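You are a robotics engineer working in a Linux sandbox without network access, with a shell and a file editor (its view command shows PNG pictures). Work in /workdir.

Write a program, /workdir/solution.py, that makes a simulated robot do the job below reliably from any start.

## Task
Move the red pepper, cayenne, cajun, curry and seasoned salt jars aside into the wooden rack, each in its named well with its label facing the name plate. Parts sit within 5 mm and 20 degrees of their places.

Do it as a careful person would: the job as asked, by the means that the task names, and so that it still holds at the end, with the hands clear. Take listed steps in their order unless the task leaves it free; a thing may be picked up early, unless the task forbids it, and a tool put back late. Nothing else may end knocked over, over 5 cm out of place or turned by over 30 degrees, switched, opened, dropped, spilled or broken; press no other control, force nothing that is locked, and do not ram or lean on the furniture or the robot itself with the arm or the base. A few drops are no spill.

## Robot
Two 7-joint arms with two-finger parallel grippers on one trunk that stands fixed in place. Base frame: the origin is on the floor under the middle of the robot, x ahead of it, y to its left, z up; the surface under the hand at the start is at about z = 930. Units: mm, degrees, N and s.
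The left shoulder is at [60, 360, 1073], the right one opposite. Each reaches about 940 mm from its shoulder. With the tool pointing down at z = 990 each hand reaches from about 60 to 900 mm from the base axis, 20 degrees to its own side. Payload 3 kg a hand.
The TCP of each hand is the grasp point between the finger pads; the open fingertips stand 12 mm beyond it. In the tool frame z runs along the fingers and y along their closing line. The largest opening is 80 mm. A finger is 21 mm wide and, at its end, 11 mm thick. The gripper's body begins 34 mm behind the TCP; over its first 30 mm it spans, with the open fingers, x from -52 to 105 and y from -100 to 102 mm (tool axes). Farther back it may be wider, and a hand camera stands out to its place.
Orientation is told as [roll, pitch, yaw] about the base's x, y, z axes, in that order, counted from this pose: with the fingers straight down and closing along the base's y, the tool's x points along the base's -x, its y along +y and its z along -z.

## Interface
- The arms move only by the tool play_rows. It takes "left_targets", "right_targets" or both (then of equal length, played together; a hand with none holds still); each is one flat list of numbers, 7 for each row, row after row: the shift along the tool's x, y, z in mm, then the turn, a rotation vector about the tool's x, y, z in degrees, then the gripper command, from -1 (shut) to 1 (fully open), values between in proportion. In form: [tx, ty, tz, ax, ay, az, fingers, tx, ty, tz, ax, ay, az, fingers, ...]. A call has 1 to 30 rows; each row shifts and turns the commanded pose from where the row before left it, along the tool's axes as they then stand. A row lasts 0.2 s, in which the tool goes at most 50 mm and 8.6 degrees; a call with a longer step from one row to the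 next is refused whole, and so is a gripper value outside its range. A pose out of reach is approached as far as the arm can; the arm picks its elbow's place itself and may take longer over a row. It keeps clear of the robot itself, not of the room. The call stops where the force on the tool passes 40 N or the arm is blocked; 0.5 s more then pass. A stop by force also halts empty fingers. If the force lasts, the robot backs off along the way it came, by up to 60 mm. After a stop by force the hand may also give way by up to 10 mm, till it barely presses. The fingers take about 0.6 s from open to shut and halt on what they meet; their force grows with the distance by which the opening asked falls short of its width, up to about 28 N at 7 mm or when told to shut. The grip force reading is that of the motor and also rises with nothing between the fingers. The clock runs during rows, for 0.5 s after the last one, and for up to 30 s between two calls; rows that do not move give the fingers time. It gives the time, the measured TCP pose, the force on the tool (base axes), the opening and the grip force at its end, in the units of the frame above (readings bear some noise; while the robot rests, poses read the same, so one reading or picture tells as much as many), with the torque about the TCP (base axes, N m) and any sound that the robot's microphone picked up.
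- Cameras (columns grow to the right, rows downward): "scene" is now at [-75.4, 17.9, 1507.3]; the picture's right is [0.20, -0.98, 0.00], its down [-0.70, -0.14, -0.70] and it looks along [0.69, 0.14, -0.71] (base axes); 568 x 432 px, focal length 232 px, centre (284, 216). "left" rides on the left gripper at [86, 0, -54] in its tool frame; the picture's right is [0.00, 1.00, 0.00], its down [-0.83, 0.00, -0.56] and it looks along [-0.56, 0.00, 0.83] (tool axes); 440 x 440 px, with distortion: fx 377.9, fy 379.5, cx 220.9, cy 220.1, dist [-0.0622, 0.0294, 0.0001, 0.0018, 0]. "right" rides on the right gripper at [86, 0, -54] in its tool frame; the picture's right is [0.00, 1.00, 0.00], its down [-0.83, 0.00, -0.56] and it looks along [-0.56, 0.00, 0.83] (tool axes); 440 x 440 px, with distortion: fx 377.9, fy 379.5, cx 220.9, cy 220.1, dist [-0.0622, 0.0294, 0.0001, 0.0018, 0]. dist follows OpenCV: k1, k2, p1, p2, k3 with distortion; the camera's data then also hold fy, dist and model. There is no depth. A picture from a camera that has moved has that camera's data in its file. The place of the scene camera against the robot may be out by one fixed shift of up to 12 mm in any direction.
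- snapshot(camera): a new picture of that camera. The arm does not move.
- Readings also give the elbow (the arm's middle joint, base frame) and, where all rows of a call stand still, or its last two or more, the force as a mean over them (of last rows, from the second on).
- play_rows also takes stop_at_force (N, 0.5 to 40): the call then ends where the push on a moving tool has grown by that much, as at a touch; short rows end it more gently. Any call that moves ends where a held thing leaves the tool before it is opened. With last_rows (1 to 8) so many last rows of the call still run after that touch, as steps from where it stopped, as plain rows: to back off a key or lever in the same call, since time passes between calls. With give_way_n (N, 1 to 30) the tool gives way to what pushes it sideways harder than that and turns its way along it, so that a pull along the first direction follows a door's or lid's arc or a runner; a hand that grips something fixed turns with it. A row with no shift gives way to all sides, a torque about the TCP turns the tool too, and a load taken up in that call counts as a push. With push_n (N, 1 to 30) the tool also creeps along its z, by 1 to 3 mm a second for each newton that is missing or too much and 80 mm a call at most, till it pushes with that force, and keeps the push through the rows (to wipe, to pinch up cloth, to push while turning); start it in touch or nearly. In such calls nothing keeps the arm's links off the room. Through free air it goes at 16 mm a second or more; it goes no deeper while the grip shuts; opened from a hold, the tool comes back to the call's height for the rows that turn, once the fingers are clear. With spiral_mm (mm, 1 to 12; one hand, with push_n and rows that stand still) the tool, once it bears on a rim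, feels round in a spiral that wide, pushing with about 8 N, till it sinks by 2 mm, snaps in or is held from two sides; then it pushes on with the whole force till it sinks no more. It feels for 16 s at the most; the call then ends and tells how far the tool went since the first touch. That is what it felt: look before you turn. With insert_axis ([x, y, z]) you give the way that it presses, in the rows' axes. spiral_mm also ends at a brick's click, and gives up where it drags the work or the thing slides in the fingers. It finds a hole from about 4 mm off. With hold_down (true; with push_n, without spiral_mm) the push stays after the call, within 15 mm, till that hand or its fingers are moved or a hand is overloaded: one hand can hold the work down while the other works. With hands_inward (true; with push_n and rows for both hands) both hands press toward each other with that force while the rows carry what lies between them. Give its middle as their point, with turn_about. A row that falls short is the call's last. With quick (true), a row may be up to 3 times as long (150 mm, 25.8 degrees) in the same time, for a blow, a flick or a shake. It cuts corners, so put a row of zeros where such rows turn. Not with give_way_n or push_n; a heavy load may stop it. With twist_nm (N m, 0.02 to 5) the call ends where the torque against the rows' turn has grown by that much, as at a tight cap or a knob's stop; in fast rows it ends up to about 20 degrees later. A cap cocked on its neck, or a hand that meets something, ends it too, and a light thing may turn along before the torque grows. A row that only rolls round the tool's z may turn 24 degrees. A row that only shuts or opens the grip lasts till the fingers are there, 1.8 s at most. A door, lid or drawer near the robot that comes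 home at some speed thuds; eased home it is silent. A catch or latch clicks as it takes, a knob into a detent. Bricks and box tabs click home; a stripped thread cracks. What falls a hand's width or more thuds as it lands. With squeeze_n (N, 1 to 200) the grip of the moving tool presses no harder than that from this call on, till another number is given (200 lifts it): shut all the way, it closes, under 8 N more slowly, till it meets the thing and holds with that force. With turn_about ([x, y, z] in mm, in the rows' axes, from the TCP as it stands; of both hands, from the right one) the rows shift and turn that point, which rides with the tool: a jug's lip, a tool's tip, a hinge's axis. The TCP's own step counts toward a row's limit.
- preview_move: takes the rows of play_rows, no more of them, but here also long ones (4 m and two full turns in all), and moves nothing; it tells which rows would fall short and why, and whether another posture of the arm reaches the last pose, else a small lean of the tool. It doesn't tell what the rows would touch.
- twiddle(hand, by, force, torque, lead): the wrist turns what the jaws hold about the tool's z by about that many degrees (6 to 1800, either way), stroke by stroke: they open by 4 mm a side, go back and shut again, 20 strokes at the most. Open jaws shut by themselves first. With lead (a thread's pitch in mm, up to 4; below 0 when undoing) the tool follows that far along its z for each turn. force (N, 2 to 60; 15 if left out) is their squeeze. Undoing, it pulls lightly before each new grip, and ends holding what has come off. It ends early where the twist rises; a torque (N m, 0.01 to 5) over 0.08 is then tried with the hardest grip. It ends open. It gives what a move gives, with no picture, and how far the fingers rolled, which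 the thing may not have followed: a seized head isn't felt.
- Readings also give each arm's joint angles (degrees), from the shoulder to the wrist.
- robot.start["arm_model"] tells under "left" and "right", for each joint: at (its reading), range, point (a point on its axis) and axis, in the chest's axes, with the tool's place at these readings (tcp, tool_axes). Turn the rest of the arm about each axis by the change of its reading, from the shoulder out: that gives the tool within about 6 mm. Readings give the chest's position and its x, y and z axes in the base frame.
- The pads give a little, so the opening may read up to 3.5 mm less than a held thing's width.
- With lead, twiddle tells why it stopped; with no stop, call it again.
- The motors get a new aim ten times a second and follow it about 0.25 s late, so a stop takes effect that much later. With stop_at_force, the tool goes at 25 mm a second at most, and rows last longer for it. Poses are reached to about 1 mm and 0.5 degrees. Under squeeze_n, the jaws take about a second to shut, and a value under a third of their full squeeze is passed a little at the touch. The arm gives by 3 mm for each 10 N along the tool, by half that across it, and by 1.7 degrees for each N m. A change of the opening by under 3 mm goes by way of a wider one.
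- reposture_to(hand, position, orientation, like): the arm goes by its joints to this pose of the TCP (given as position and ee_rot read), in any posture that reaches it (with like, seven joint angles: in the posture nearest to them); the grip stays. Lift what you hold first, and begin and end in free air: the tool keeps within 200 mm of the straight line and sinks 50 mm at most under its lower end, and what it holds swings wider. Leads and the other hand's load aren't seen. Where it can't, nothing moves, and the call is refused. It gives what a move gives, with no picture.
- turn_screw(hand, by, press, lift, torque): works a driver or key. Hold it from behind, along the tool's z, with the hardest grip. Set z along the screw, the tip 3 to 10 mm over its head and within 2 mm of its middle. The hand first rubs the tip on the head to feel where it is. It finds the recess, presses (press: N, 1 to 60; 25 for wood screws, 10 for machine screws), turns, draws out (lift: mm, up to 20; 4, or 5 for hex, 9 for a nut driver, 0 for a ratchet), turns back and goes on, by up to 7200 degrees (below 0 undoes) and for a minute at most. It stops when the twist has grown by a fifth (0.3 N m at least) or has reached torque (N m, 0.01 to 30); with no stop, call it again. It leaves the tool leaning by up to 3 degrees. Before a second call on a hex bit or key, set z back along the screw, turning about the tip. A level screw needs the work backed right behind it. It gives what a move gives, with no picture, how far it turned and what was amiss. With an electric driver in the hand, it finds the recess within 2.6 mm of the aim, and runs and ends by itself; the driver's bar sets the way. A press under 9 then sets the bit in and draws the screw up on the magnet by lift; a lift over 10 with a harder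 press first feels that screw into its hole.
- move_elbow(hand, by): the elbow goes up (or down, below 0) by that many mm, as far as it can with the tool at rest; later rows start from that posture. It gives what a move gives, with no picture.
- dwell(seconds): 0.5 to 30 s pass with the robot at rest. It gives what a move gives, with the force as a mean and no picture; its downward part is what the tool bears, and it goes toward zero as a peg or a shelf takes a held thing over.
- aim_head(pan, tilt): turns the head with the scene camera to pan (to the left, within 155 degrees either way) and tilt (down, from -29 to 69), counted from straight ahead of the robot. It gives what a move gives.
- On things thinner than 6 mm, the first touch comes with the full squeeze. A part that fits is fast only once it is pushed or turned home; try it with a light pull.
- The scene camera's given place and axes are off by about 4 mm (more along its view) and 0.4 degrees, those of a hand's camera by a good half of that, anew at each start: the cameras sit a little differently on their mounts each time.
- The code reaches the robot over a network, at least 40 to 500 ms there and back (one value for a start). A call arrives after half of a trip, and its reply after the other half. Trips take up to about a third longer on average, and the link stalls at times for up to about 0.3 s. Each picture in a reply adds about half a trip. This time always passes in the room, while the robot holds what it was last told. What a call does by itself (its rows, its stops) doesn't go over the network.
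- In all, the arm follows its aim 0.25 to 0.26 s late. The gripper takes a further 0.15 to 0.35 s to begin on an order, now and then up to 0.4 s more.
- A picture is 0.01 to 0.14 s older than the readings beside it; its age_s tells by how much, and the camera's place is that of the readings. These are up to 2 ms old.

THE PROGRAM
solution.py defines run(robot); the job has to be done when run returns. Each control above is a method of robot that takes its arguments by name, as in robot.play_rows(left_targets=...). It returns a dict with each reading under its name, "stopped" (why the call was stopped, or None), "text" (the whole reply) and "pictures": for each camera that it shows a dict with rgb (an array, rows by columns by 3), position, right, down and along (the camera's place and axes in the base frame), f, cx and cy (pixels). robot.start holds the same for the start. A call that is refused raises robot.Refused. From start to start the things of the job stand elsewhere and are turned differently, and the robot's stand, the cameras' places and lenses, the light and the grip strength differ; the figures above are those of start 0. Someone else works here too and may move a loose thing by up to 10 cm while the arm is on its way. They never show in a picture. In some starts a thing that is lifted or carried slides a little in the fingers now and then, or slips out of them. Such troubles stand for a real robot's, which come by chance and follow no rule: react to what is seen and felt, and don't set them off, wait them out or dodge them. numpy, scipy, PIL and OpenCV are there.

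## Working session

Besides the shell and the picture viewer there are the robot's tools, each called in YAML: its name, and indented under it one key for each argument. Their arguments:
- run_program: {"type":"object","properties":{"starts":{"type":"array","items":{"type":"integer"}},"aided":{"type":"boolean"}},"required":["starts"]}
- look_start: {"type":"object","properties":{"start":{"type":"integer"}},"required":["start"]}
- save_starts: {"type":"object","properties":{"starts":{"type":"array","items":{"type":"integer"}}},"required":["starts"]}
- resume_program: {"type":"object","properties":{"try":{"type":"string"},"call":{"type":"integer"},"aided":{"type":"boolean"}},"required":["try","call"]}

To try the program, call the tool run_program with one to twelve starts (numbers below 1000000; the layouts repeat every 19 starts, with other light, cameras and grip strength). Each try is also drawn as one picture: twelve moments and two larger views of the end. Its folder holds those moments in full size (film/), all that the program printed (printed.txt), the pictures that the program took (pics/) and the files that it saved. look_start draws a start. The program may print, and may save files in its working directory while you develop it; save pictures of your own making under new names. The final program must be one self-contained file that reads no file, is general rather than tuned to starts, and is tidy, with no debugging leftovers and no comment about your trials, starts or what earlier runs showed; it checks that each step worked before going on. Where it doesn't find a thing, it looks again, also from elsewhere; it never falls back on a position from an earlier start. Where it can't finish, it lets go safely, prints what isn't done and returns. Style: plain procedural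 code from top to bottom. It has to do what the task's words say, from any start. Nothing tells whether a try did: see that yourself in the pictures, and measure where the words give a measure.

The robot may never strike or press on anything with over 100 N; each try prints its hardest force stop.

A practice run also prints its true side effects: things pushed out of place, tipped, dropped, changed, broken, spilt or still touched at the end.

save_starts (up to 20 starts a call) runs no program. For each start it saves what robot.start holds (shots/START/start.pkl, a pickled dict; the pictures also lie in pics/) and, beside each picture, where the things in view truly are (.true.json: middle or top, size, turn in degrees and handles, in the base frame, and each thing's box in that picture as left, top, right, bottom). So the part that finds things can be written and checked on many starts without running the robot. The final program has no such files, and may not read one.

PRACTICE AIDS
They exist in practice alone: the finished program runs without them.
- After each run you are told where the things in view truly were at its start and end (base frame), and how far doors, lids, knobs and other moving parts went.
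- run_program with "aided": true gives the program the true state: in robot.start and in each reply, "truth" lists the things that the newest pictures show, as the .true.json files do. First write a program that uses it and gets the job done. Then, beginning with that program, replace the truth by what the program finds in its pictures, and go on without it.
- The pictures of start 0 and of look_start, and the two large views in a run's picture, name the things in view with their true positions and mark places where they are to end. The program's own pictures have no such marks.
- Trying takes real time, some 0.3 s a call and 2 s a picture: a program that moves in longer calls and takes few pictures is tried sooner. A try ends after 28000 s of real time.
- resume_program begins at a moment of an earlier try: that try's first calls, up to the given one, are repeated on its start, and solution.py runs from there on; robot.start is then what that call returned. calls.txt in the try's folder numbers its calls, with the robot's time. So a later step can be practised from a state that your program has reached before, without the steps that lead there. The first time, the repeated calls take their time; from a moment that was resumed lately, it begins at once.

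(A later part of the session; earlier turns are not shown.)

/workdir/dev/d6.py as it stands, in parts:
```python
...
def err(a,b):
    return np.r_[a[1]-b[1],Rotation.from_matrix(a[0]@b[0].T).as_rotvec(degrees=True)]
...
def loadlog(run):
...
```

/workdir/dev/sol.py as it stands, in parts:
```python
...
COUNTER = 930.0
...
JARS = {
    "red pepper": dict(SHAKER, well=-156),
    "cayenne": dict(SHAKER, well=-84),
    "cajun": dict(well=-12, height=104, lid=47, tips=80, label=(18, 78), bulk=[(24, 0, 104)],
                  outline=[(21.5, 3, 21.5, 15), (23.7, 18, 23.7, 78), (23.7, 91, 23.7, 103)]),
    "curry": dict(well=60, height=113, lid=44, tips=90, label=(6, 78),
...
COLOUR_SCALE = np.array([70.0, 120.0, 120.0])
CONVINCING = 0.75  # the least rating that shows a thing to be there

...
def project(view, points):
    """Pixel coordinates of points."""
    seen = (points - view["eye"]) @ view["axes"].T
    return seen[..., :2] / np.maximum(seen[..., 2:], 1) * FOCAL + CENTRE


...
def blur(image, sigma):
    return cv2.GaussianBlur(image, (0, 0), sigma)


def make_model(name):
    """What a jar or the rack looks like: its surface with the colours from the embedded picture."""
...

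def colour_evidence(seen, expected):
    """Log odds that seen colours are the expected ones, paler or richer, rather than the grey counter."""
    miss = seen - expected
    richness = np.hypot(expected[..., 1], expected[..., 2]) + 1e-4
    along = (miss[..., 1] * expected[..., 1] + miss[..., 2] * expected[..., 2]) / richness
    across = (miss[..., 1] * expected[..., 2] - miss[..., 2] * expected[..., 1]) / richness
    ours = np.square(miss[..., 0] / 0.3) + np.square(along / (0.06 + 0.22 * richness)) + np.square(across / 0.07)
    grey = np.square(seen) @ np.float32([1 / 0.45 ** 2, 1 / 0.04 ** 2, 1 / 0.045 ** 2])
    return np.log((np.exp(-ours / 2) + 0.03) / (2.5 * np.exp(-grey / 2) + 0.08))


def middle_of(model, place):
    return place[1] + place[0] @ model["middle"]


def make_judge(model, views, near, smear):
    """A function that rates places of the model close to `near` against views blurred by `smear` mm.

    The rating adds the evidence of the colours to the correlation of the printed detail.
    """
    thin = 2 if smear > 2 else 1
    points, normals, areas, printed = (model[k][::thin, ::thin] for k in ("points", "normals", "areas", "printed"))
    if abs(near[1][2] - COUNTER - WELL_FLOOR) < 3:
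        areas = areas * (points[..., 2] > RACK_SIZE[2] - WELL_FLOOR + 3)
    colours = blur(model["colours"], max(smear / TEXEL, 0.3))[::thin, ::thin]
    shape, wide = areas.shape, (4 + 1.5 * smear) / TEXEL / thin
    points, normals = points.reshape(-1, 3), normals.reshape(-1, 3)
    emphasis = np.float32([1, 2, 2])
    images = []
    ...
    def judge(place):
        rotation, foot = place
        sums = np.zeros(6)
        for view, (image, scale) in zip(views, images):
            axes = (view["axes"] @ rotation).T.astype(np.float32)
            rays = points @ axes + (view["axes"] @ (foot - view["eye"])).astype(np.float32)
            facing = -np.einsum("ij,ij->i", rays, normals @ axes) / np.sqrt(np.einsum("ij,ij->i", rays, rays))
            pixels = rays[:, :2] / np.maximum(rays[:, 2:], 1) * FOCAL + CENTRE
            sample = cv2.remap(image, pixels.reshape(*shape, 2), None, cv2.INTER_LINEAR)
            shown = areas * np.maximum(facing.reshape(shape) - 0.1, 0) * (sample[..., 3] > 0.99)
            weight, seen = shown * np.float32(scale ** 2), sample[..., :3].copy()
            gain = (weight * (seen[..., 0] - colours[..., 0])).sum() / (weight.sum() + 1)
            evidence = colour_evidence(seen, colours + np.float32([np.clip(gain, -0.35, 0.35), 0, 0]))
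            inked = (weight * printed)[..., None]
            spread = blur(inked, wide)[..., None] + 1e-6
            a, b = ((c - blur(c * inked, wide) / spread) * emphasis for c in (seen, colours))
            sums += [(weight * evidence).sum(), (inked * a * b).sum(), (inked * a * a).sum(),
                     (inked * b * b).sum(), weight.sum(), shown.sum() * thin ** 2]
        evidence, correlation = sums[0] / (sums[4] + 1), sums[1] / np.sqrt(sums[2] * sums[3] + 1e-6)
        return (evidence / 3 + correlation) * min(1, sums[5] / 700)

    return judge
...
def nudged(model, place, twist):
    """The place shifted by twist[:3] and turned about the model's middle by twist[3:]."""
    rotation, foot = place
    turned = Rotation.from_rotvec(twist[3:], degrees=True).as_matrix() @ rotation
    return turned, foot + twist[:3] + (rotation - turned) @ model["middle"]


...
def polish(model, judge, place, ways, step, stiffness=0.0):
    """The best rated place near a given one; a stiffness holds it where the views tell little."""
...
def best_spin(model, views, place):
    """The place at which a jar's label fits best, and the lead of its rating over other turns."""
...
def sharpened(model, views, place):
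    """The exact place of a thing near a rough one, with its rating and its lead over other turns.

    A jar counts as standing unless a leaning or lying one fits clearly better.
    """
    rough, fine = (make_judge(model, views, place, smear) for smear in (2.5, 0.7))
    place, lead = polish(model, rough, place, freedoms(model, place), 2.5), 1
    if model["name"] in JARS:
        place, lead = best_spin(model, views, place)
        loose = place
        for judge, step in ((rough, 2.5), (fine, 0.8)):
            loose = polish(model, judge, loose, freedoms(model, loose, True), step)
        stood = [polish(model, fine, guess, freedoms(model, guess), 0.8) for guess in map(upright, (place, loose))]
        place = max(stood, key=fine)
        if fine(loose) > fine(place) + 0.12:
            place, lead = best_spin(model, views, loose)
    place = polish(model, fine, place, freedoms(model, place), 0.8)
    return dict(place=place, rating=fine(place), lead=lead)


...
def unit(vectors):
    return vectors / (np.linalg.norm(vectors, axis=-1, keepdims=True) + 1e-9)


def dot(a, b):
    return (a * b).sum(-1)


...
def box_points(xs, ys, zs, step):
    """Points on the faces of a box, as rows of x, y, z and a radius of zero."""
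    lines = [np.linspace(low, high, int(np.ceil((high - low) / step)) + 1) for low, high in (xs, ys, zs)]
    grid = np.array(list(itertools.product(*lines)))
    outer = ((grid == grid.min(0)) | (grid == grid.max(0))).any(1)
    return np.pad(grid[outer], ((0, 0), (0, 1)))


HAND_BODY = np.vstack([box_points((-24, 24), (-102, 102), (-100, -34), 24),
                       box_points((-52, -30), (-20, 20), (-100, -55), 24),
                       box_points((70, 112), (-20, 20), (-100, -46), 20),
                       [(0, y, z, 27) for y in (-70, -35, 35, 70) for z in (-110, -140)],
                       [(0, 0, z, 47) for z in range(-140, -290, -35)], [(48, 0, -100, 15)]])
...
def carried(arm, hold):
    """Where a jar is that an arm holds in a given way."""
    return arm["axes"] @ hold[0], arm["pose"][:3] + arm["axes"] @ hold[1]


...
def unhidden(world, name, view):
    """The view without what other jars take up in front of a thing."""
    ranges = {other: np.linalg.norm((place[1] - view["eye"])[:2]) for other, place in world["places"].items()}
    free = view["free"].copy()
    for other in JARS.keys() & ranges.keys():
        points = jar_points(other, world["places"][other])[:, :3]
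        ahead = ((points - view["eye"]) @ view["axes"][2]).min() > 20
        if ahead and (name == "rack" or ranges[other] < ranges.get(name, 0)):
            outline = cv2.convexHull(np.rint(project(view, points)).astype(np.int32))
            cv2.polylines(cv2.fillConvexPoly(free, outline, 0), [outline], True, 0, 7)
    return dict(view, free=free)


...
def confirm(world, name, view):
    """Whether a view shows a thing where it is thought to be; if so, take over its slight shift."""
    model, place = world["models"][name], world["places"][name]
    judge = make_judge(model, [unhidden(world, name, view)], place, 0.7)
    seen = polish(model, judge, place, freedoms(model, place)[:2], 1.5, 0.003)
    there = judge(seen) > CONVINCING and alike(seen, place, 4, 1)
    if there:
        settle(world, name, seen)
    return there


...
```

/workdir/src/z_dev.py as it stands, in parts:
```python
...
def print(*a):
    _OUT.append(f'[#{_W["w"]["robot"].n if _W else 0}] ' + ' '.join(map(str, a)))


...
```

```bash
cd /workdir && rm -rf src_v2 && cp -r src src_v2 && python3 - <<'E'
import re
def sub(f,a,b):
    s=open(f).read(); assert s.count(a)==1,(f,a,s.count(a)); open(f,'w').write(s.replace(a,b))
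H,V,P,R,J=[f'src/{n}.py' for n in ('a_head','b_vision','c_plan','d_robot','e_job')]
sub(H,'CONVINCING = 0.75  # the least rating that shows a thing to be there',
'''CONVINCING = 0.75   # the least rating that shows a thing to be at a new place
STILL_THERE = 0.45  # and at the place where it was seen before''')
sub(P,'''HAND_BODY = np.vstack([box_points((-24, 24), (-102, 102), (-100, -34), 24),
                       box_points((-52, -30), (-20, 20), (-100, -55), 24),
                       box_points((70, 112), (-20, 20), (-100, -46), 20),
''','''HAND_BODY = np.vstack([box_points((-31, 31), (-102, 102), (-100, -34), 23),
                       box_points((-54, -30), (-18, 18), (-100, -45), 24),
                       box_points((66, 106), (-14, 14), (-100, -48), 20),
                       [(0, y, -73, 50) for y in (-55, 55)],
''')
sub(V,'''np.clip(gain, -0.35, 0.35)''','''np.clip(gain, -0.6, 0.35)''')
sub(V,'''        return (evidence / 3 + correlation) * min(1, sums[5] / 700)
''','''        lowest = (points @ rotation[2]).min() + foot[2] - COUNTER
        unsupported = max(-lowest - 3, 0, lowest - ceiling)
        return (evidence / 3 + correlation) * min(1, sums[5] / 700) - 0.02 * unsupported
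''')
sub(V,'''def make_judge(model, views, near, smear):
    """A function that rates places of the model close to `near` against views blurred by `smear` mm.

    The rating adds the evidence of the colours to the correlation of the printed detail.
    """
''','''def make_judge(model, views, near, smear, ceiling=40):
    """A function that rates places of the model close to `near` against views blurred by `smear` mm.

    The rating adds the evidence of the colours to the correlation of the printed detail. It falls
    where the thing would sink into the counter or float higher over it than the ceiling.
    """
''')
sub(V,'''    A jar counts as standing unless a leaning or lying one fits clearly better.
''','''    A jar counts as standing unless a leaning or lying one fits several views clearly better.
''')
sub(V,'''        place, lead = best_spin(model, views, place)
        loose = place
''','''        place, lead = best_spin(model, views, place)
    if model["name"] in JARS and len(views) > 1:
        loose = place
''')
sub(V,'''def colour_evidence(''','''def as_seen(model, view, place):
    """The model with the colours that a view shows on it, and without the parts that the view misses."""
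    points = model["points"] @ place[0].T + place[1]
    pixels = project(view, points).astype(np.float32)
    shown = dot(unit(view["eye"] - points), model["normals"] @ place[0].T) > 0.2
    shown = np.float32(shown * cv2.remap(view["free"], pixels, None, cv2.INTER_NEAREST))
    colours = cv2.remap(np.float32(blur(view["colour"], 1.2)), pixels, None, cv2.INTER_LINEAR)
    return dict(model, colours=colours, areas=model["areas"] * shown, printed=shown)


def colour_evidence(''')
sub(J,'''        ahead = ((points - view["eye"]) @ view["axes"][2]).min() > 20
        if ahead and (name == "rack" or ranges[other] < ranges.get(name, 0)):
''','''        points = points[(points - view["eye"]) @ view["axes"][2] > 10]
        if len(points) and (name == "rack" or ranges[other] < ranges.get(name, 0)):
''')
sub(J,'there = judge(seen) > CONVINCING and','there = judge(seen) > STILL_THERE and')
E
python3 dev/build.py; cat > dev/h1.py <<'E'
from d6 import *
import glob
rng=np.random.default_rng(0)
def refit(model,view,arm,place):
    x, y, z = arm["axes"].T
    swing = np.cross(y, middle_of(model, place) - arm["pose"][:3]) * np.pi / 180
    ways = np.array([[*x, 0, 0, 0], [*z, 0, 0, 0], [*swing, *y], [0, 0, 0, *place[0][:, 2]]])
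    rough, fine = (make_judge(model, [view], place, smear, np.inf) for smear in (2.0, 0.7))
    guesses = [nudged(model, place, [aside, down, degrees, 0] @ ways)
               for aside in (-6, -3, 0, 3, 6) for down in range(-3, 19, 3) for degrees in range(-21, 22, 3)]
    starts = [place, polish(model, rough, max(guesses, key=rough), ways, 2, 0.001)]
    near, far = (polish(model, fine, start, ways, 0.8, 0.001) for start in starts)
    return fine(place),fine(near),fine(far),near,far,ways
for run in sys.argv[1:]:
    V,L=loadlog(run); M={n:make_model(n) for n in JARS}; ref=None
    for k,v in enumerate(V):
        if v['why'][-1]=='pick_up':
            nx=V[k+1]
            if not nx['arm']['jar']: continue
            name=nx['arm']['jar']; hold=nx['arm']['hold']; place=carried(v['arm'],hold)
            w=dict(places=dict(v['places'],**{name:place}))
            ref=as_seen(M[name],unhidden(w,name,v),place)
        elif v['why'][-1]=='check_hold' and ref is not None:
            place=carried(v['arm'],hold); w=dict(places=dict(v['places'],**{name:place}))
            u=unhidden(w,name,v); t=time.time()
            r0,r1,r2,near,far,ways=refit(ref,u,v['arm'],place)
            d=np.array([rng.uniform(-3,3),rng.uniform(-12,0),rng.uniform(-8,8),0])
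            wrong=nudged(ref,place,d@ways)
            q0,q1,q2,n2,f2,_=refit(ref,u,v['arm'],wrong); b=n2 if q1>q2 else f2
            print(run[-2:],v['n'],name[:5],f'{r0:.2f} +{r1-r0:.2f} +{r2-r0:.2f}',err(near,place)[:3].round(1),'| slid',d[:3].round(0),f'{q0:.2f} -> {max(q1,q2):.2f}',err(b,place)[:3].round(1),f'{time.time()-t:.1f}s')
E
cd dev; export OMP_NUM_THREADS=1 OPENBLAS_NUM_THREADS=1; python3 h1.py 010_start50 010_start51 010_start54 > a.txt & python3 h1.py 010_start56 010_start53 > b.txt; wait; cat a.txt b.txt | awk 'NR<200'
```

```text
50 95 red p 1.73 +0.02 +0.02 [ 1.2 -0.   0.4] | slid [ 1. -9. -7.] 0.58 -> 1.75 [1.5 0.1 0.3] 3.6s
50 97 red p 1.44 +0.17 +0.15 [ 0.9 -2.   0.6] | slid [-3. -2.  7.] 0.58 -> 1.62 [ 1.2 -1.9  1.9] 3.4s
50 120 cayen 1.68 +0.03 +0.03 [ 0.1 -0.5 -0.1] | slid [ 1. -3.  1.] 1.30 -> 1.71 [ 0.1 -0.2  0.7] 2.7s
50 122 cayen 0.70 +0.60 +0.59 [0.7 1.6 0. ] | slid [ 3. -2. -8.] 0.48 -> 1.27 [0.3 1.5 2.2] 3.2s
50 131 cayen 0.71 +0.61 +0.61 [ 0.6  2.  -0.2] | slid [  2. -12.   4.] 0.35 -> 1.33 [ 1.   2.3 -2.2] 4.2s
50 152 cajun 1.66 +0.03 +0.03 [-0.3 -0.2 -0.2] | slid [-2. -2.  1.] 0.55 -> 1.69 [-0.3 -0.2  0.2] 2.5s
50 154 cajun 1.31 +0.19 +0.19 [ 0.1  0.9 -0.4] | slid [-1. -7. -8.] 0.43 -> 1.49 [-0.   0.9 -0.4] 2.8s
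50 190 curry 1.73 +0.01 +0.01 [0.3 0.2 0.4] | slid [-2. -4.  2.] 1.27 -> 1.75 [0.3 0.2 1.1] 3.9s
50 194 curry 1.12 +0.10 +0.10 [1.9 2.1 0.3] | slid [ 1. -7.  8.] 0.69 -> 1.22 [2.6 3.  2. ] 3.3s
50 225 seaso 1.55 +0.15 +0.14 [ 0.7 -0.  -0.5] | slid [ 3. -4.  2.] 1.22 -> 1.69 [ 0.9 -0.  -0.1] 2.6s
50 228 seaso 1.35 +0.12 +0.11 [ 0.2  0.8 -0.1] | slid [ 1. -7. -6.] 0.45 -> 1.47 [0.2 0.8 0. ] 2.5s
51 92 red p 1.73 +0.01 +0.01 [0.5 0.2 0.1] | slid [ 1. -6. -3.] 0.98 -> 1.74 [ 0.7  0.3 -0.6] 2.8s
51 96 red p 1.15 +0.40 +0.39 [-2.6  0.1  0.2] | slid [-0. -1.  7.] 0.73 -> 1.54 [-2.3  0.2 -0.3] 3.0s
51 119 cayen 1.71 +0.01 +0.01 [ 0.3  0.1 -0.1] | slid [-1. -5. -3.] 0.81 -> 1.72 [ 0.4  0.1 -0.3] 3.3s
51 122 cayen 1.11 +0.41 +0.41 [ 0.6 -1.9 -0.2] | slid [ 1. -8. -2.] 0.66 -> 1.51 [ 0.6 -1.9  0. ] 4.0s
51 145 cajun 1.57 +0.09 +0.09 [-0.   0.   0.1] | slid [ 2. -9.  2.] 0.37 -> 1.65 [ 0.  -0.1 -0.3] 2.8s
51 148 cajun 1.59 +0.04 +0.04 [-0.  -0.   0.1] | slid [-2. -2.  5.] 0.51 -> 1.63 [ 0.  -0.1  0. ] 2.7s
51 198 curry 1.71 +0.01 +0.01 [ 0.4 -0.5  0.2] | slid [-2. -1. -7.] 1.43 -> 1.72 [ 0.3 -0.5  0.7] 3.6s
51 200 curry 1.45 +0.02 +0.04 [-0.4  0.7 -1.4] | slid [ -1. -10.  -1.] 0.54 -> 1.49 [-0.4  1.  -5.4] 3.9s
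51 224 curry 1.80 +0.00 +0.00 [ 0.   0.3 -0.5] | slid [ 2. -9. -7.] 1.03 -> 1.80 [ 0.   0.6 -1.7] 3.7s
51 227 curry 1.65 +0.02 +0.02 [ 0.  -0.   0.1] | slid [ -1. -10.  -7.] 0.62 -> 1.68 [-0.3 -0.5  1.9] 3.4s
51 248 seaso 1.72 +0.09 +0.09 [-0.1 -0.3  0.4] | slid [ 0. -8.  3.] 0.77 -> 1.81 [-0.1 -0.3  0.4] 2.3s
51 251 seaso 1.05 +0.54 +0.54 [-1.4 -1.2 -0.5] | slid [-2. -1. -2.] 0.31 -> 1.59 [-1.4 -1.1 -0.4] 2.7s
54 92 red p 1.68 +0.04 +0.04 [ 0.3  0.1 -0.2] | slid [-2. -4.  7.] 0.49 -> 1.71 [ 0.1  0.1 -0.1] 3.0s
54 96 red p 1.65 +0.04 +0.03 [0.3 0.3 0.2] | slid [-0. -1. -0.] 1.68 -> 1.69 [0.4 0.3 0.2] 2.8s
54 118 cayen 1.71 +0.04 +0.03 [ 0.7 -1.   0.2] | slid [-0. -5.  8.] 0.69 -> 1.75 [ 0.7 -0.9  0.5] 3.0s
54 120 cayen 1.66 +0.02 +0.02 [ 0.3 -0.8 -0.3] | slid [ 3. -6.  4.] 1.07 -> 1.67 [ 0.2 -0.4 -1.5] 2.8s
54 128 cayen 1.60 +0.05 +0.05 [ 0.4 -1.  -0.2] | slid [-0. -6.  5.] 0.77 -> 1.65 [ 0.3 -0.7  0.8] 3.1s
54 136 cayen 1.60 +0.05 +0.04 [ 0.5 -1.2 -0.2] | slid [-1. -3.  3.] 1.04 -> 1.64 [ 0.2 -0.4  0.1] 2.7s
54 144 cayen 1.60 +0.01 +0.01 [ 0.5 -1.4 -0.3] | slid [  3. -11.   4.] 0.68 -> 1.60 [-0.1  0.2 -2.1] 3.1s
54 152 cayen 1.60 +0.04 +0.04 [ 0.4 -1.  -0.1] | slid [ 3. -0. -8.] 0.80 -> 1.63 [-0.  -0.3 -1.4] 3.3s
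54 159 cayen 1.57 +0.03 +0.02 [ 0.5 -1.3 -0.3] | slid [ 2. -0.  7.] 1.18 -> 1.60 [ 0.3 -0.5 -1.1] 2.9s
54 165 cayen 1.42 +0.16 +0.15 [ 0.1 -1.5 -0.1] | slid [-2. -0.  6.] 0.97 -> 1.57 [ 0.1 -1.1 -1. ] 3.2s
54 172 cayen 1.45 +0.14 +0.14 [ 0.1 -1.7 -0.1] | slid [ 2. -6. -4.] 1.04 -> 1.59 [ 0.  -1.7  0.9] 3.0s
54 180 cayen 1.45 +0.15 +0.15 [ 0.1 -1.4  0.1] | slid [ 2. -1. -4.] 1.02 -> 1.60 [ 0.1 -1.6  0.7] 2.9s
54 188 cayen 1.49 +0.09 +0.09 [ 0.1 -1.4 -0.2] | slid [ 0. -7.  7.] 0.48 -> 1.58 [ 0.1 -0.9  0.8] 3.0s
54 196 cayen 1.51 +0.09 +0.09 [ 0.1 -1.6 -0.4] | slid [-3. -3.  2.] 0.71 -> 1.58 [ 0.1 -1.7 -2.4] 2.7s
54 204 cayen 1.52 +0.08 +0.08 [ 0.1 -1.5 -0.3] | slid [-3. -3. -8.] 0.58 -> 1.60 [ 0.  -1.8 -0.1] 2.8s
54 210 cayen 1.56 +0.05 +0.04 [ 0.1 -1.3 -0.3] | slid [ 2. -6.  7.] 0.65 -> 1.61 [ 0.1 -1.   0.7] 2.7s
54 218 cayen 1.43 +0.15 +0.14 [ 0.1 -1.7  0.1] | slid [-3. -2. -7.] 0.82 -> 1.57 [ 0.  -2.1  0.1] 2.8s
54 226 cayen 1.47 +0.13 +0.12 [ 0.1 -1.6 -0.3] | slid [-1. -7.  7.] 0.42 -> 1.59 [ 0.1 -1.3  0.9] 2.9s
54 233 cayen 1.49 +0.10 +0.10 [ 0.1 -1.5 -0.2] | slid [ 0. -9. -4.] 0.50 -> 1.57 [ 0.  -1.8 -2.3] 3.1s
54 241 cayen 1.49 +0.10 +0.10 [ 0.1 -1.5 -0.3] | slid [ 2. -9. -6.] 0.56 -> 1.58 [-0.  -1.5  0.9] 3.1s
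54 248 cayen 1.50 +0.11 +0.11 [ 0.1 -1.5 -0.3] | slid [-1. -5.  1.] 0.67 -> 1.60 [ 0.1 -1.3  0.5] 3.2s
54 257 cayen 1.39 +0.18 +0.18 [ 0.1 -1.6 -0. ] | slid [ 2. -5. -3.] 1.09 -> 1.57 [ 0.  -1.9 -0.9] 3.8s
54 265 cayen 1.49 +0.11 +0.10 [ 0.1 -1.9 -0.4] | slid [-1. -2.  2.] 1.17 -> 1.60 [ 0.1 -1.7  0.6] 2.8s
54 273 cayen 1.57 +0.04 +0.03 [ 0.1 -1.4 -0.4] | slid [ 3. -8.  1.] 0.84 -> 1.60 [ 0.1 -1.4  0.9] 3.1s
54 281 cayen 1.49 +0.11 +0.11 [ 0.1 -1.6 -0.1] | slid [ 1. -2. -6.] 1.44 -> 1.59 [ 0.1 -1.8  0.7] 2.8s
54 289 cayen 1.45 +0.15 +0.15 [ 0.1 -2.  -0.1] | slid [-1. -1. -7.] 1.39 -> 1.60 [ 0.1 -2.4  0.7] 3.2s
54 297 cayen 1.45 +0.14 +0.14 [ 0.1 -1.8 -0.1] | slid [ 2. -7.  5.] 0.63 -> 1.59 [ 0.2 -1.8 -0. ] 2.8s
54 306 cayen 1.50 +0.10 +0.09 [ 0.1 -1.6 -0.5] | slid [-3. -8. -7.] 0.40 -> 1.58 [ 0.  -1.9  0.9] 4.3s
54 311 cayen 1.52 +0.10 +0.10 [ 0.1 -1.7 -0. ] | slid [ 1. -9.  3.] 0.60 -> 1.61 [ 0.1 -1.4  1.8] 3.4s
54 316 cayen 1.48 +0.15 +0.14 [ 0.1 -2.  -0.1] | slid [  3. -10.   6.] 0.45 -> 1.62 [ 0.2 -2.1 -0.9] 3.2s
54 324 cayen 1.47 +0.15 +0.14 [ 0.1 -1.9  0.3] | slid [-3. -7. -1.] 0.46 -> 1.62 [ 0.1 -1.8  0.7] 4.0s
54 332 cayen 1.50 +0.12 +0.11 [ 0.1 -1.8 -0.2] | slid [-0. -0.  4.] 1.26 -> 1.62 [ 0.1 -1.7 -0.3] 3.1s
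54 340 cayen 1.52 +0.10 +0.10 [ 0.1 -1.7 -0.3] | slid [-1. -9.  6.] 0.37 -> 1.61 [ 0.1 -1.2  1. ] 3.7s
54 349 cayen 1.41 +0.19 +0.19 [ 0.1 -2.   0.1] | slid [ 2. -6. -2.] 1.16 -> 1.59 [ 0.  -2.1 -1.4] 3.8s
54 357 cayen 1.41 +0.18 +0.17 [ 0.1 -1.6 -0.1] | slid [ 3. -8. -5.] 0.76 -> 1.57 [-0.1 -1.9 -1.8] 3.2s
54 365 cayen 1.56 +0.06 +0.06 [ 0.1 -1.6 -0. ] | slid [ 2. -2.  3.] 1.24 -> 1.62 [ 0.1 -1.4  0.4] 3.1s
54 372 cayen 1.54 +0.08 +0.08 [ 0.1 -1.9 -0.4] | slid [ 3. -1.  4.] 0.89 -> 1.62 [ 0.2 -1.9 -0.2] 2.7s
54 380 cayen 1.48 +0.12 +0.12 [ 0.1 -1.9 -0.1] | slid [ 2. -9. -6.] 0.60 -> 1.60 [ 0.  -2.   0.4] 2.9s
54 388 cayen 1.50 +0.12 +0.12 [ 0.1 -1.9 -0.2] | slid [ 1. -3. -5.] 1.36 -> 1.61 [ 0.1 -2.   0.9] 3.4s
54 397 cayen 1.51 +0.11 +0.11 [ 0.1 -1.9 -0.1] | slid [-1. -1.  1.] 1.40 -> 1.62 [ 0.1 -1.9  0.2] 3.6s
54 405 cayen 1.39 +0.21 +0.20 [ 0.1 -2.   0.1] | slid [  0. -10.   0.] 0.53 -> 1.59 [ 0.1 -1.8  2.2] 4.3s
54 413 cayen 1.49 +0.13 +0.13 [ 0.1 -2.  -0.3] | slid [  0. -11.   8.] 0.24 -> 1.61 [ 0.2 -2.1 -1.7] 4.1s
54 421 cayen 1.48 +0.13 +0.13 [ 0.1 -1.9 -0.4] | slid [  0. -12.   4.] 0.32 -> 1.61 [ 0.2 -2.1 -1.2] 3.7s
54 429 cayen 1.48 +0.14 +0.14 [ 0.1 -1.8  0.1] | slid [ 3. -5. -3.] 1.45 -> 1.62 [ 0.1 -1.7  1.2] 2.9s
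54 437 cayen 1.46 +0.16 +0.16 [ 0.1 -1.9 -0.2] | slid [-2. -4. -5.] 0.68 -> 1.62 [ 0.1 -2.   1.2] 2.9s
54 443 cayen 1.44 +0.17 +0.17 [ 0.1 -2.2 -0.3] | slid [ 0. -5.  7.] 0.66 -> 1.61 [ 0.2 -1.7  0.4] 3.1s
54 451 cayen 1.46 +0.15 +0.15 [ 0.1 -1.7 -0.1] | slid [-3. -6.  4.] 0.55 -> 1.61 [ 0.1 -1.4  0.7] 3.2s
54 458 cayen 1.55 +0.07 +0.07 [ 0.1 -1.6 -0. ] | slid [-2. -7. -7.] 0.50 -> 1.62 [-0.  -1.6  0.2] 2.9s
54 466 cayen 1.43 +0.18 +0.18 [ 0.1 -2.2 -0.3] | slid [  1. -11.  -2.] 0.50 -> 1.60 [ 0.1 -2.3 -0.7] 3.0s
54 474 cayen 1.51 +0.11 +0.10 [ 0.1 -1.9 -0.3] | slid [ 2. -6.  7.] 0.67 -> 1.61 [ 0.2 -2.  -1.4] 3.1s
54 513 cajun 1.63 +0.03 +0.04 [ 0.5  0.2 -0.2] | slid [ 2. -1. -6.] 1.11 -> 1.67 [0.5 0.2 0.1] 2.7s
54 516 cajun 1.49 +0.09 +0.09 [ 0.8 -0.1 -0.2] | slid [ -3. -11.   6.] 0.23 -> 1.56 [ 0.8 -0.2 -0.5] 2.4s
54 572 seaso 1.76 +0.01 +0.01 [-0.2 -0.   0. ] | slid [ 1. -6. -5.] 0.48 -> 1.76 [-0.3 -0.  -0.2] 2.6s
54 574 seaso 1.44 +0.12 +0.12 [ 0.  -0.4 -0.4] | slid [ 1. -8.  3.] 0.52 -> 1.56 [-0.1 -0.4 -0.2] 2.3s
54 600 cayen 1.74 +0.02 +0.02 [ 0.  -1.1 -0.3] | slid [-0. -6.  5.] 0.78 -> 1.76 [ 0.  -1.4 -1. ] 3.0s
54 603 cayen 1.62 +0.02 +0.02 [-0.   0.2 -0.4] | slid [-2. -5. -5.] 0.65 -> 1.63 [ 0.8 -2.6  0.9] 3.4s
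54 610 cayen 1.59 +0.02 +0.02 [ 0.  -0.1 -0.5] | slid [ 2. -6.  8.] 0.89 -> 1.61 [ 0.  -0.2 -1. ] 3.0s
54 618 cayen 1.64 +0.01 +0.01 [ 0.2 -0.5 -0.8] | slid [-2. -0.  5.] 1.19 -> 1.65 [ 0.  -0.2 -1.8] 2.4s
54 623 cayen 1.64 +0.02 +0.02 [ 0.1 -0.5 -0.6] | slid [-0. -2.  2.] 1.22 -> 1.65 [ 0.1 -0.4 -0.1] 2.8s
54 630 cayen 1.58 +0.06 +0.06 [ 0.  -0.1 -0.6] | slid [ 1. -1. -7.] 1.44 -> 1.63 [ 0.1 -0.  -0.7] 2.6s
54 637 cayen 1.62 +0.01 +0.00 [ 0.3 -1.  -0.6] | slid [ 2. -7. -3.] 0.80 -> 1.62 [ 0.1 -0.2 -1.5] 2.7s
54 647 cayen 1.68 +0.02 +0.02 [ 0.  -0.5 -0.4] | slid [ 3. -3. -0.] 1.55 -> 1.70 [ 0.  -0.6 -0.7] 2.8s
54 656 cayen 1.67 +0.05 +0.05 [-0.  -0.9 -0.2] | slid [-0. -1. -7.] 1.43 -> 1.71 [ 0.  -1.3  0.3] 3.8s
54 665 cayen 1.72 +0.01 +0.01 [ 0.  -0.8 -0.4] | slid [ 1. -3.  5.] 1.29 -> 1.73 [ 0.  -0.7  0.4] 2.9s
54 670 cayen 1.69 +0.04 +0.04 [ 0.  -0.6 -0.2] | slid [-1. -2. -4.] 1.00 -> 1.73 [-0.  -0.8  0.2] 3.1s
54 678 cayen 1.70 +0.03 +0.03 [ 0.  -0.7 -0.2] | slid [-1. -7.  1.] 0.61 -> 1.72 [-0.  -0.6  0.8] 3.0s
54 686 cayen 1.74 +0.01 +0.01 [ 0.  -0.8 -0.4] | slid [-2. -7. -8.] 0.54 -> 1.75 [ 0.  -0.9 -0.5] 3.1s
54 695 cayen 1.72 +0.01 +0.01 [-0.  -1.  -0.4] | slid [ 1. -2. -6.] 1.60 -> 1.73 [ 0.  -0.9  0.2] 3.5s
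54 703 cayen 1.73 +0.01 +0.01 [-0.  -0.7 -0.4] | slid [ 1. -2.  8.] 1.13 -> 1.74 [-0.  -0.8 -0.9] 3.4s
54 708 cayen 1.72 +0.01 +0.01 [-0.  -0.9 -0.4] | slid [ 2. -7.  8.] 0.66 -> 1.73 [ 0.  -0.9 -0.7] 3.2s
54 716 cayen 1.71 +0.02 +0.02 [-0.  -1.2 -0.5] | slid [ 3. -6.  4.] 1.03 -> 1.72 [-0.  -1.3 -1.5] 3.6s
54 724 cayen 1.67 +0.05 +0.05 [ 0.  -0.9 -0.5] | slid [ 2. -6.  6.] 0.79 -> 1.72 [ 0.1 -1.1 -1.8] 3.3s
54 732 cayen 1.72 +0.02 +0.02 [ 0.  -0.8 -0.4] | slid [ 1. -8.  4.] 0.59 -> 1.74 [ 0.  -0.8  0.2] 3.1s
54 741 cayen 1.72 +0.02 +0.01 [-0.  -1.2 -0.3] | slid [  0. -11.  -2.] 0.42 -> 1.72 [-0.  -1.5 -2.5] 4.2s
54 749 cayen 1.71 +0.03 +0.03 [-0.  -1.3 -0.2] | slid [-3. -6. -1.] 0.55 -> 1.74 [-0.  -1.3 -0.1] 3.3s
54 757 cayen 1.72 +0.01 +0.01 [-0.  -1.1 -0.5] | slid [-0. -5. -6.] 0.80 -> 1.74 [-0.  -1.2 -0.8] 3.3s
54 763 cayen 1.71 +0.02 +0.02 [-0.  -1.2 -0.4] | slid [ 3. -4.  5.] 1.18 -> 1.73 [ 0.  -1.2 -0.5] 3.0s
54 771 cayen 1.72 +0.01 +0.01 [-0.  -0.8 -0.2] | slid [ 2. -5. -7.] 1.35 -> 1.73 [-0.1 -0.9 -0.6] 3.4s
54 779 cayen 1.70 +0.04 +0.04 [-0.  -0.8 -0.5] | slid [ 1. -5.  5.] 0.87 -> 1.74 [ 0.  -0.9 -1.5] 3.4s
54 788 cayen 1.70 +0.03 +0.03 [-0.  -1.1 -0.5] | slid [ 0. -2.  8.] 1.01 -> 1.73 [ 0.  -0.7 -0.6] 3.6s
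54 796 cayen 1.72 +0.01 +0.01 [-0.  -0.9 -0.2] | slid [ -1. -10.  -2.] 0.36 -> 1.72 [-0.  -1.1 -1.8] 3.3s
54 804 cayen 1.72 +0.02 +0.01 [-0.  -1.2 -0.5] | slid [ 2. -7.  1.] 0.95 -> 1.73 [-0. -1.  1.] 3.0s
54 812 cayen 1.70 +0.03 +0.02 [-0.  -1.4 -0.4] | slid [-2. -3. -4.] 0.79 -> 1.73 [-0.  -1.3  0.2] 3.1s
54 817 cayen 1.71 +0.02 +0.01 [-0.  -1.1 -0.3] | slid [-2. -2.  1.] 1.11 -> 1.72 [-0.  -1.1 -0.2] 3.5s
54 825 cayen 1.73 +0.01 +0.01 [-0.  -1.  -0.3] | slid [-0. -1. -7.] 1.52 -> 1.74 [-0.  -1.   0.6] 3.0s
54 834 cayen 1.68 +0.04 +0.04 [-0.  -1.1 -0.5] | slid [ 1. -8. -5.] 0.69 -> 1.71 [-0.  -1.1  1.4] 3.2s
54 842 cayen 1.71 +0.02 +0.02 [-0.  -1.2 -0.5] | slid [ 1. -8. -3.] 0.74 -> 1.73 [-0.  -1.2  0.3] 3.3s
54 850 cayen 1.71 +0.02 +0.02 [-0.  -1.  -0.5] | slid [  3. -10.   0.] 0.76 -> 1.72 [-0.  -1.   0.7] 3.1s
54 858 cayen 1.71 +0.02 +0.02 [-0.  -1.3 -0.3] | slid [ -3. -10.   6.] 0.31 -> 1.72 [ 0.  -1.4 -0.9] 3.0s
54 866 cayen 1.70 +0.03 +0.02 [-0.  -0.8 -0.3] | slid [ 2. -5. -4.] 1.06 -> 1.72 [-0.  -0.8  1. ] 2.9s
54 871 cayen 1.72 +0.03 +0.02 [-0.  -0.8 -0.5] | slid [  0. -12.   3.] 0.39 -> 1.74 [ 0.  -1.1 -1.5] 3.2s
54 880 cayen 1.70 +0.03 +0.04 [-0.  -1.2 -0.6] | slid [ 1. -4.  2.] 1.18 -> 1.74 [ 0.  -1.3 -1. ] 3.4s
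54 888 cayen 1.72 +0.02 +0.02 [-0.  -1.1 -0.4] | slid [-3. -9.  1.] 0.31 -> 1.74 [ 0.  -1.2 -1.2] 3.3s
54 896 cayen 1.69 +0.05 +0.05 [-0.  -1.  -0.6] | slid [-1. -0.  7.] 1.23 -> 1.74 [ 0.1 -1.   0.5] 3.4s
54 904 cayen 1.71 +0.02 +0.02 [-0.  -1.2 -0.5] | slid [-2. -5.  3.] 0.70 -> 1.73 [-0. -1. -0.] 3.1s
54 912 cayen 1.68 +0.04 +0.04 [-0.  -1.3 -0.4] | slid [-2. -8.  3.] 0.41 -> 1.72 [ 0.1 -1.2  0.5] 3.6s
54 920 cayen 1.73 +0.01 +0.01 [-0.  -1.1 -0.2] | slid [ 2. -8. -4.] 0.89 -> 1.74 [-0.  -1.3 -0.6] 3.6s
54 927 cayen 1.72 +0.02 +0.02 [-0.  -1.3 -0.3] | slid [ 2. -5. -0.] 1.29 -> 1.73 [-0.  -1.4 -0.7] 3.6s
54 935 cayen 1.70 +0.04 +0.04 [ 0.  -1.1 -0.5] | slid [ -1. -11.  -8.] 0.23 -> 1.72 [-0.1 -1.4 -2.7] 3.4s
54 943 cayen 1.71 +0.02 +0.02 [ 0.  -1.2 -0.4] | slid [  0. -10.   8.] 0.34 -> 1.72 [ 0.  -1.6 -2.1] 3.1s
54 949 cayen 1.66 +0.06 +0.06 [ 0.  -1.5 -0.1] | slid [-2. -7. -2.] 0.55 -> 1.72 [-0.  -1.8 -1. ] 3.6s
54 957 cayen 1.69 +0.04 +0.04 [ 0.  -1.2 -0.4] | slid [-2. -3.  2.] 0.96 -> 1.73 [ 0.  -1.   0.7] 3.8s
54 965 cayen 1.70 +0.03 +0.02 [-0.  -1.3 -0.4] | slid [  1. -11.  -2.] 0.50 -> 1.72 [-0.  -1.3  0.2] 6.4s
54 974 cayen 1.72 +0.02 +0.02 [-0.  -1.3 -0.6] | slid [ 0. -7. -7.] 0.72 -> 1.73 [-0.  -1.5  1. ] 4.2s
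54 982 cayen 1.70 +0.03 +0.02 [ 0.  -1.3 -0.3] | slid [-2. -1. -5.] 1.23 -> 1.73 [-0.  -1.6 -0.2] 4.1s
54 990 cayen 1.73 +0.02 +0.02 [ 0.  -0.9 -0.3] | slid [ 2. -2. -2.] 1.72 -> 1.74 [ 0.  -0.9  0.5] 3.7s
54 998 cayen 1.70 +0.03 +0.03 [ 0.  -1.5 -0.5] | slid [-0. -2.  3.] 1.28 -> 1.73 [ 0.  -1.3 -0.4] 5.6s
54 1006 cayen 1.71 +0.02 +0.02 [-0.  -1.3 -0.5] | slid [ 2. -3.  3.] 1.36 -> 1.73 [-0.  -1.3  0.3] 3.3s
54 1014 cayen 1.72 +0.03 +0.03 [ 0.  -0.8 -0.2] | slid [ 2. -2. -5.] 1.49 -> 1.74 [-0. -1.  1.] 4.2s
54 1023 cayen 1.70 +0.02 +0.02 [ 0.  -1.1 -0.4] | slid [  1. -11.  -1.] 0.50 -> 1.72 [ 0.  -1.2  0.2] 5.0s
54 1031 cayen 1.71 +0.03 +0.03 [ 0.  -1.2 -0.4] | slid [ -1. -10.   7.] 0.33 -> 1.73 [ 0.1 -1.4 -1.5] 3.6s
54 1039 cayen 1.70 +0.04 +0.04 [ 0.  -1.6 -0.3] | slid [ -2. -12.  -3.] 0.24 -> 1.74 [-0.  -1.8 -1.3] 3.7s
54 1046 cayen 1.69 +0.05 +0.05 [ 0.  -1.5 -0.4] | slid [ 3. -9.  5.] 0.68 -> 1.74 [ 0.1 -1.5  0. ] 3.6s
54 1054 cayen 1.71 +0.02 +0.02 [ 0.  -1.1 -0.2] | slid [-2. -5.  7.] 0.56 -> 1.73 [ 0.1 -1.3 -0.7] 3.6s
54 1061 cayen 1.73 +0.02 +0.02 [ 0.  -1.3 -0.5] | slid [ 1. -0.  1.] 1.48 -> 1.75 [ 0.  -1.2 -0.4] 3.5s
54 1070 cayen 1.60 +0.13 +0.12 [ 0.  -1.  -0.9] | slid [ 3. -2.  4.] 1.19 -> 1.72 [ 0.1 -0.7 -0.4] 3.1s
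54 1078 cayen 1.66 +0.07 +0.06 [ 0.  -1.2 -0.4] | slid [ 2. -4. -2.] 1.42 -> 1.72 [-0.  -1.2  0.9] 3.8s
54 1083 cayen 1.70 +0.04 +0.04 [ 0.  -1.  -0.4] | slid [ 0. -9.  4.] 0.48 -> 1.74 [ 0.1 -1.2 -1.4] 3.5s
54 1090 cayen 1.71 +0.03 +0.03 [ 0.  -1.2 -0.5] | slid [-2. -5.  1.] 0.68 -> 1.74 [ 0.  -1.2  0.3] 4.3s
54 1097 cayen 1.66 +0.07 +0.06 [ 0.  -1.2 -0.3] | slid [ 1. -3. -6.] 1.47 -> 1.72 [-0.1 -1.4  0.9] 3.4s
54 1105 cayen 1.70 +0.04 +0.03 [ 0.  -1.1 -0.7] | slid [ 1. -7.  2.] 0.81 -> 1.73 [ 0.  -1.2 -0.4] 3.2s
54 1112 cayen 1.69 +0.04 +0.04 [ 0.  -1.2 -0.4] | slid [ 1. -5.  4.] 0.99 -> 1.73 [ 0.1 -1.2  0.3] 3.4s
54 1120 cayen 1.69 +0.05 +0.05 [ 0.  -1.1 -0.4] | slid [ 0. -6. -3.] 0.75 -> 1.74 [-0.  -1.   0.3] 3.3s
54 1127 cayen 1.64 +0.07 +0.07 [ 0.  -1.3 -0.2] | slid [-2. -4.  3.] 0.89 -> 1.72 [ 0.  -1.   0.1] 3.1s
54 1135 cayen 1.72 +0.03 +0.02 [ 0.  -1.4 -0.3] | slid [-2. -0.  3.] 1.30 -> 1.74 [ 0.  -1.3 -0.6] 3.4s
54 1143 cayen 1.72 +0.01 +0.01 [ 0.  -0.9 -0. ] | slid [ 0. -2. -0.] 1.51 -> 1.73 [ 0.  -0.9  0.4] 4.3s
54 1151 cayen 1.70 +0.03 +0.03 [ 0.  -1.  -0.4] | slid [-0. -9. -6.] 0.55 -> 1.73 [-0.  -1.   0.5] 3.0s
54 1160 cayen 1.67 +0.06 +0.05 [ 0.  -1.3 -0.4] | slid [ 1. -2.  3.] 1.41 -> 1.73 [ 0.  -1.2 -0. ] 2.9s
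54 1168 cayen 1.71 +0.03 +0.03 [ 0.  -1.4 -0.5] | slid [-1. -5.  1.] 0.85 -> 1.74 [ 0.  -1.5 -0.8] 2.7s
54 1176 cayen 1.69 +0.05 +0.05 [ 0.  -1.2 -0.3] | slid [ 3. -7. -5.] 0.93 -> 1.73 [-0.1 -1.3 -2.1] 2.7s
54 1184 cayen 1.69 +0.04 +0.03 [ 0.  -1.2 -0.2] | slid [ 2. -1. -7.] 1.24 -> 1.72 [-0.  -1.6  0.8] 2.7s
54 1192 cayen 1.61 +0.11 +0.11 [ 0.  -1.4 -0.3] | slid [-2. -4.  5.] 0.74 -> 1.72 [ 0.2 -1.4 -0.8] 3.0s
54 1201 cayen 1.67 +0.08 +0.07 [-0.  -1.2  0. ] | slid [  1. -10.  -6.] 0.63 -> 1.74 [-0.2 -1.3 -0.4] 2.6s
56 91 red p 1.54 +0.13 +0.12 [0.6 0.2 0.4] | slid [ 1. -9. -7.] 0.66 -> 1.66 [0.7 0.4 0.3] 2.9s
56 94 red p 1.55 +0.08 +0.07 [-0.9 -1.5 -0.1] | slid [-3. -2.  7.] 0.60 -> 1.63 [-1.  -1.7 -0.3] 2.8s
56 118 cayen 1.74 +0.02 +0.02 [-0.9 -0.1  0.2] | slid [ 1. -3.  1.] 1.45 -> 1.76 [-0.7 -0.1  0.9] 2.9s
56 120 cayen 1.25 +0.24 +0.22 [-0.  0. -0.] | slid [ 3. -2. -8.] 0.85 -> 1.45 [ 0.3 -2.7  2.1] 3.3s
56 126 cayen 1.34 +0.17 +0.17 [-0.   0.2  0.2] | slid [  2. -12.   4.] 0.48 -> 1.48 [-0.   0.8  2.8] 2.7s
56 133 cayen 1.20 +0.26 +0.26 [-0.   0.1 -0.3] | slid [-2. -2.  1.] 0.88 -> 1.47 [ 0.   0.1 -0.4] 3.6s
56 141 cayen 1.21 +0.26 +0.26 [-0.   0.2 -0.5] | slid [-1. -7. -8.] 0.66 -> 1.45 [-0.1 -0.7  1.1] 4.0s
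56 147 cayen 1.39 +0.14 +0.14 [-0.   0.4  0.1] | slid [-2. -4.  2.] 0.78 -> 1.53 [0.1 0.3 0.4] 3.9s
56 154 cayen 1.29 +0.22 +0.22 [ 0.  -0.4  0.1] | slid [ 1. -7.  8.] 0.69 -> 1.52 [ 0.1  1.2 -1.5] 2.7s
56 162 cayen 1.23 +0.22 +0.19 [-0.6  0.  -0. ] | slid [ 3. -4.  2.] 1.02 -> 1.45 [-0.6  0.1  1. ] 3.1s
56 171 cayen 1.33 +0.17 +0.18 [-0.5  0.   0. ] | slid [ 1. -7. -6.] 0.67 -> 1.49 [-0.3 -0.1  1.8] 3.8s
56 179 cayen 1.30 +0.24 +0.21 [-0.5  0.  -0.5] | slid [ 1. -6. -3.] 0.78 -> 1.53 [-0.6 -0.   1.4] 3.5s
56 187 cayen 1.28 +0.27 +0.26 [-0.7  0.  -0.4] | slid [-0. -1.  7.] 0.88 -> 1.55 [-0.9  0.1 -0.4] 3.8s
56 192 cayen 1.24 +0.30 +0.29 [-0.6  0.  -0.3] | slid [-1. -5. -3.] 0.64 -> 1.54 [-0.5 -0.   0.6] 3.0s
56 200 cayen 1.31 +0.18 +0.18 [-0.2  0.  -0.2] | slid [ 1. -8. -2.] 0.56 -> 1.49 [-0.3  0.   1.5] 3.7s
56 209 cayen 1.33 +0.22 +0.18 [-0.7  0.   0.2] | slid [ 2. -9.  2.] 0.62 -> 1.54 [-0.9  0.   2. ] 3.7s
56 218 cayen 1.27 +0.24 +0.21 [-0.6  0.  -0.2] | slid [-2. -2.  5.] 0.80 -> 1.51 [-0.9  0.1 -0.2] 3.2s
56 236 cayen 1.74 +0.02 +0.02 [ 0.3  0.  -0.2] | slid [-2. -1. -7.] 1.06 -> 1.77 [ 0.3 -0.   0. ] 3.9s
56 238 cayen 1.40 +0.20 +0.19 [ 0.1 -0.5 -0.1] | slid [ -1. -10.  -1.] 0.44 -> 1.57 [-0.1 -0.4 -3.1] 3.5s
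56 261 cajun 1.72 +0.01 +0.01 [ 0.   0.  -0.3] | slid [ 2. -9. -7.] 0.45 -> 1.72 [ 0.1  0.1 -0.8] 3.7s
56 263 cajun 0.85 +0.60 +0.59 [-0.9 -2.4  0.1] | slid [ -1. -10.  -7.] 0.42 -> 1.44 [-1.1 -2.2 -0.3] 2.9s
56 287 curry 1.78 +0.01 +0.01 [-0.  -0.  -0.7] | slid [ 0. -8.  3.] 0.95 -> 1.79 [ 0.   0.2 -1.1] 4.4s
56 290 curry 1.32 +0.03 +0.06 [ 0.   0.5 -2.1] | slid [-2. -1. -2.] 1.19 -> 1.39 [ -0.    2.5 -10. ] 5.2s
56 323 seaso 1.77 +0.03 +0.03 [ 0.  -0.  -0.2] | slid [-2. -4.  7.] 0.73 -> 1.79 [ 0.1 -0.1 -0.3] 3.6s
56 325 seaso 1.22 +0.46 +0.46 [ 0.8  1.2 -0.2] | slid [-0. -1. -0.] 1.48 -> 1.68 [ 0.8  1.3 -0.2] 3.1s
56 370 curry 1.71 +0.03 +0.03 [-0.  -0.1  0.1] | slid [-0. -5.  8.] 0.97 -> 1.73 [ 0.2 -0.1 -0.2] 3.3s
56 373 curry 0.99 +0.02 +0.01 [ 0.4 -0.  -0.7] | slid [ 3. -6.  4.] 0.65 -> 1.02 [ 2.9 -0.2 -1.5] 4.2s
56 799 curry 1.71 +0.03 +0.03 [ 0.7 -0.  -1. ] | slid [-0. -6.  5.] 1.07 -> 1.74 [ 0.9  0.1 -2.7] 3.3s
56 802 curry 1.21 +0.05 +0.05 [-0.5  2.8  1.4] | slid [-1. -3.  3.] 1.13 -> 1.26 [-0.9  5.1  2.3] 3.6s
53 92 red p 1.73 +0.01 +0.00 [-0.3 -1.   0.3] | slid [  3. -11.   4.] 0.45 -> 1.74 [-0.4 -1.3  1.3] 3.1s
53 95 red p 1.14 +0.37 +0.38 [0.6 0.6 0.1] | slid [ 3. -0. -8.] 1.08 -> 1.50 [1.9 1.4 1.5] 3.1s
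53 117 cayen 1.73 +0.01 +0.01 [0.8 0.2 0.2] | slid [ 2. -0.  7.] 1.04 -> 1.74 [0.9 0.3 0. ] 3.5s
53 119 cayen 0.94 +0.36 +0.33 [-0.8 -2.3 -0.2] | slid [-2. -0.  6.] 0.89 -> 1.30 [-0.5 -1.1 -1.2] 3.0s
53 128 cayen 0.95 +0.37 +0.34 [-1.  -3.4 -0.3] | slid [ 2. -6. -4.] 0.90 -> 1.31 [-0.6 -2.9 -0.9] 2.8s
53 136 cayen 0.94 +0.35 +0.33 [-1.  -3.3 -0.3] | slid [ 2. -1. -4.] 0.70 -> 1.29 [-1.1 -4.   0.5] 3.2s
53 143 cayen 0.93 +0.37 +0.34 [-0.9 -2.9 -0.5] | slid [ 0. -7.  7.] 0.63 -> 1.30 [-0.9 -2.3  0.8] 3.2s
53 150 cayen 1.02 +0.34 +0.32 [-1.2 -4.2 -0.3] | slid [-3. -3.  2.] 0.80 -> 1.36 [-1.1 -3.8 -0.4] 3.2s
53 155 cayen 1.02 +0.32 +0.30 [-1.1 -3.7 -0.7] | slid [-3. -3. -8.] 0.74 -> 1.32 [-1.4 -5.5  0.1] 3.1s
53 161 cayen 1.11 +0.39 +0.38 [ 0.5 -4.3 -0.5] | slid [ 2. -6.  7.] 0.70 -> 1.51 [ 0.2 -4.7 -0.3] 3.0s
53 186 cayen 1.69 +0.04 +0.04 [ 0.  -0.6 -0.2] | slid [-3. -2. -7.] 0.92 -> 1.73 [-0.  -0.9  0. ] 3.3s
53 188 cayen 1.47 +0.08 +0.07 [ 0.2  0.4 -0.3] | slid [-1. -7.  7.] 0.54 -> 1.54 [ 0.7  1.3 -0.1] 3.4s
53 210 cajun 1.61 +0.05 +0.05 [ 0.4  0.2 -0.5] | slid [ 0. -9. -4.] 0.05 -> 1.66 [ 0.4  0.3 -0.7] 3.5s
53 215 cajun 1.34 +0.07 +0.07 [ 0.3  0.8 -0.2] | slid [ 2. -9. -6.] -0.01 -> 1.40 [ 0.4  1.1 -1.6] 3.4s
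```

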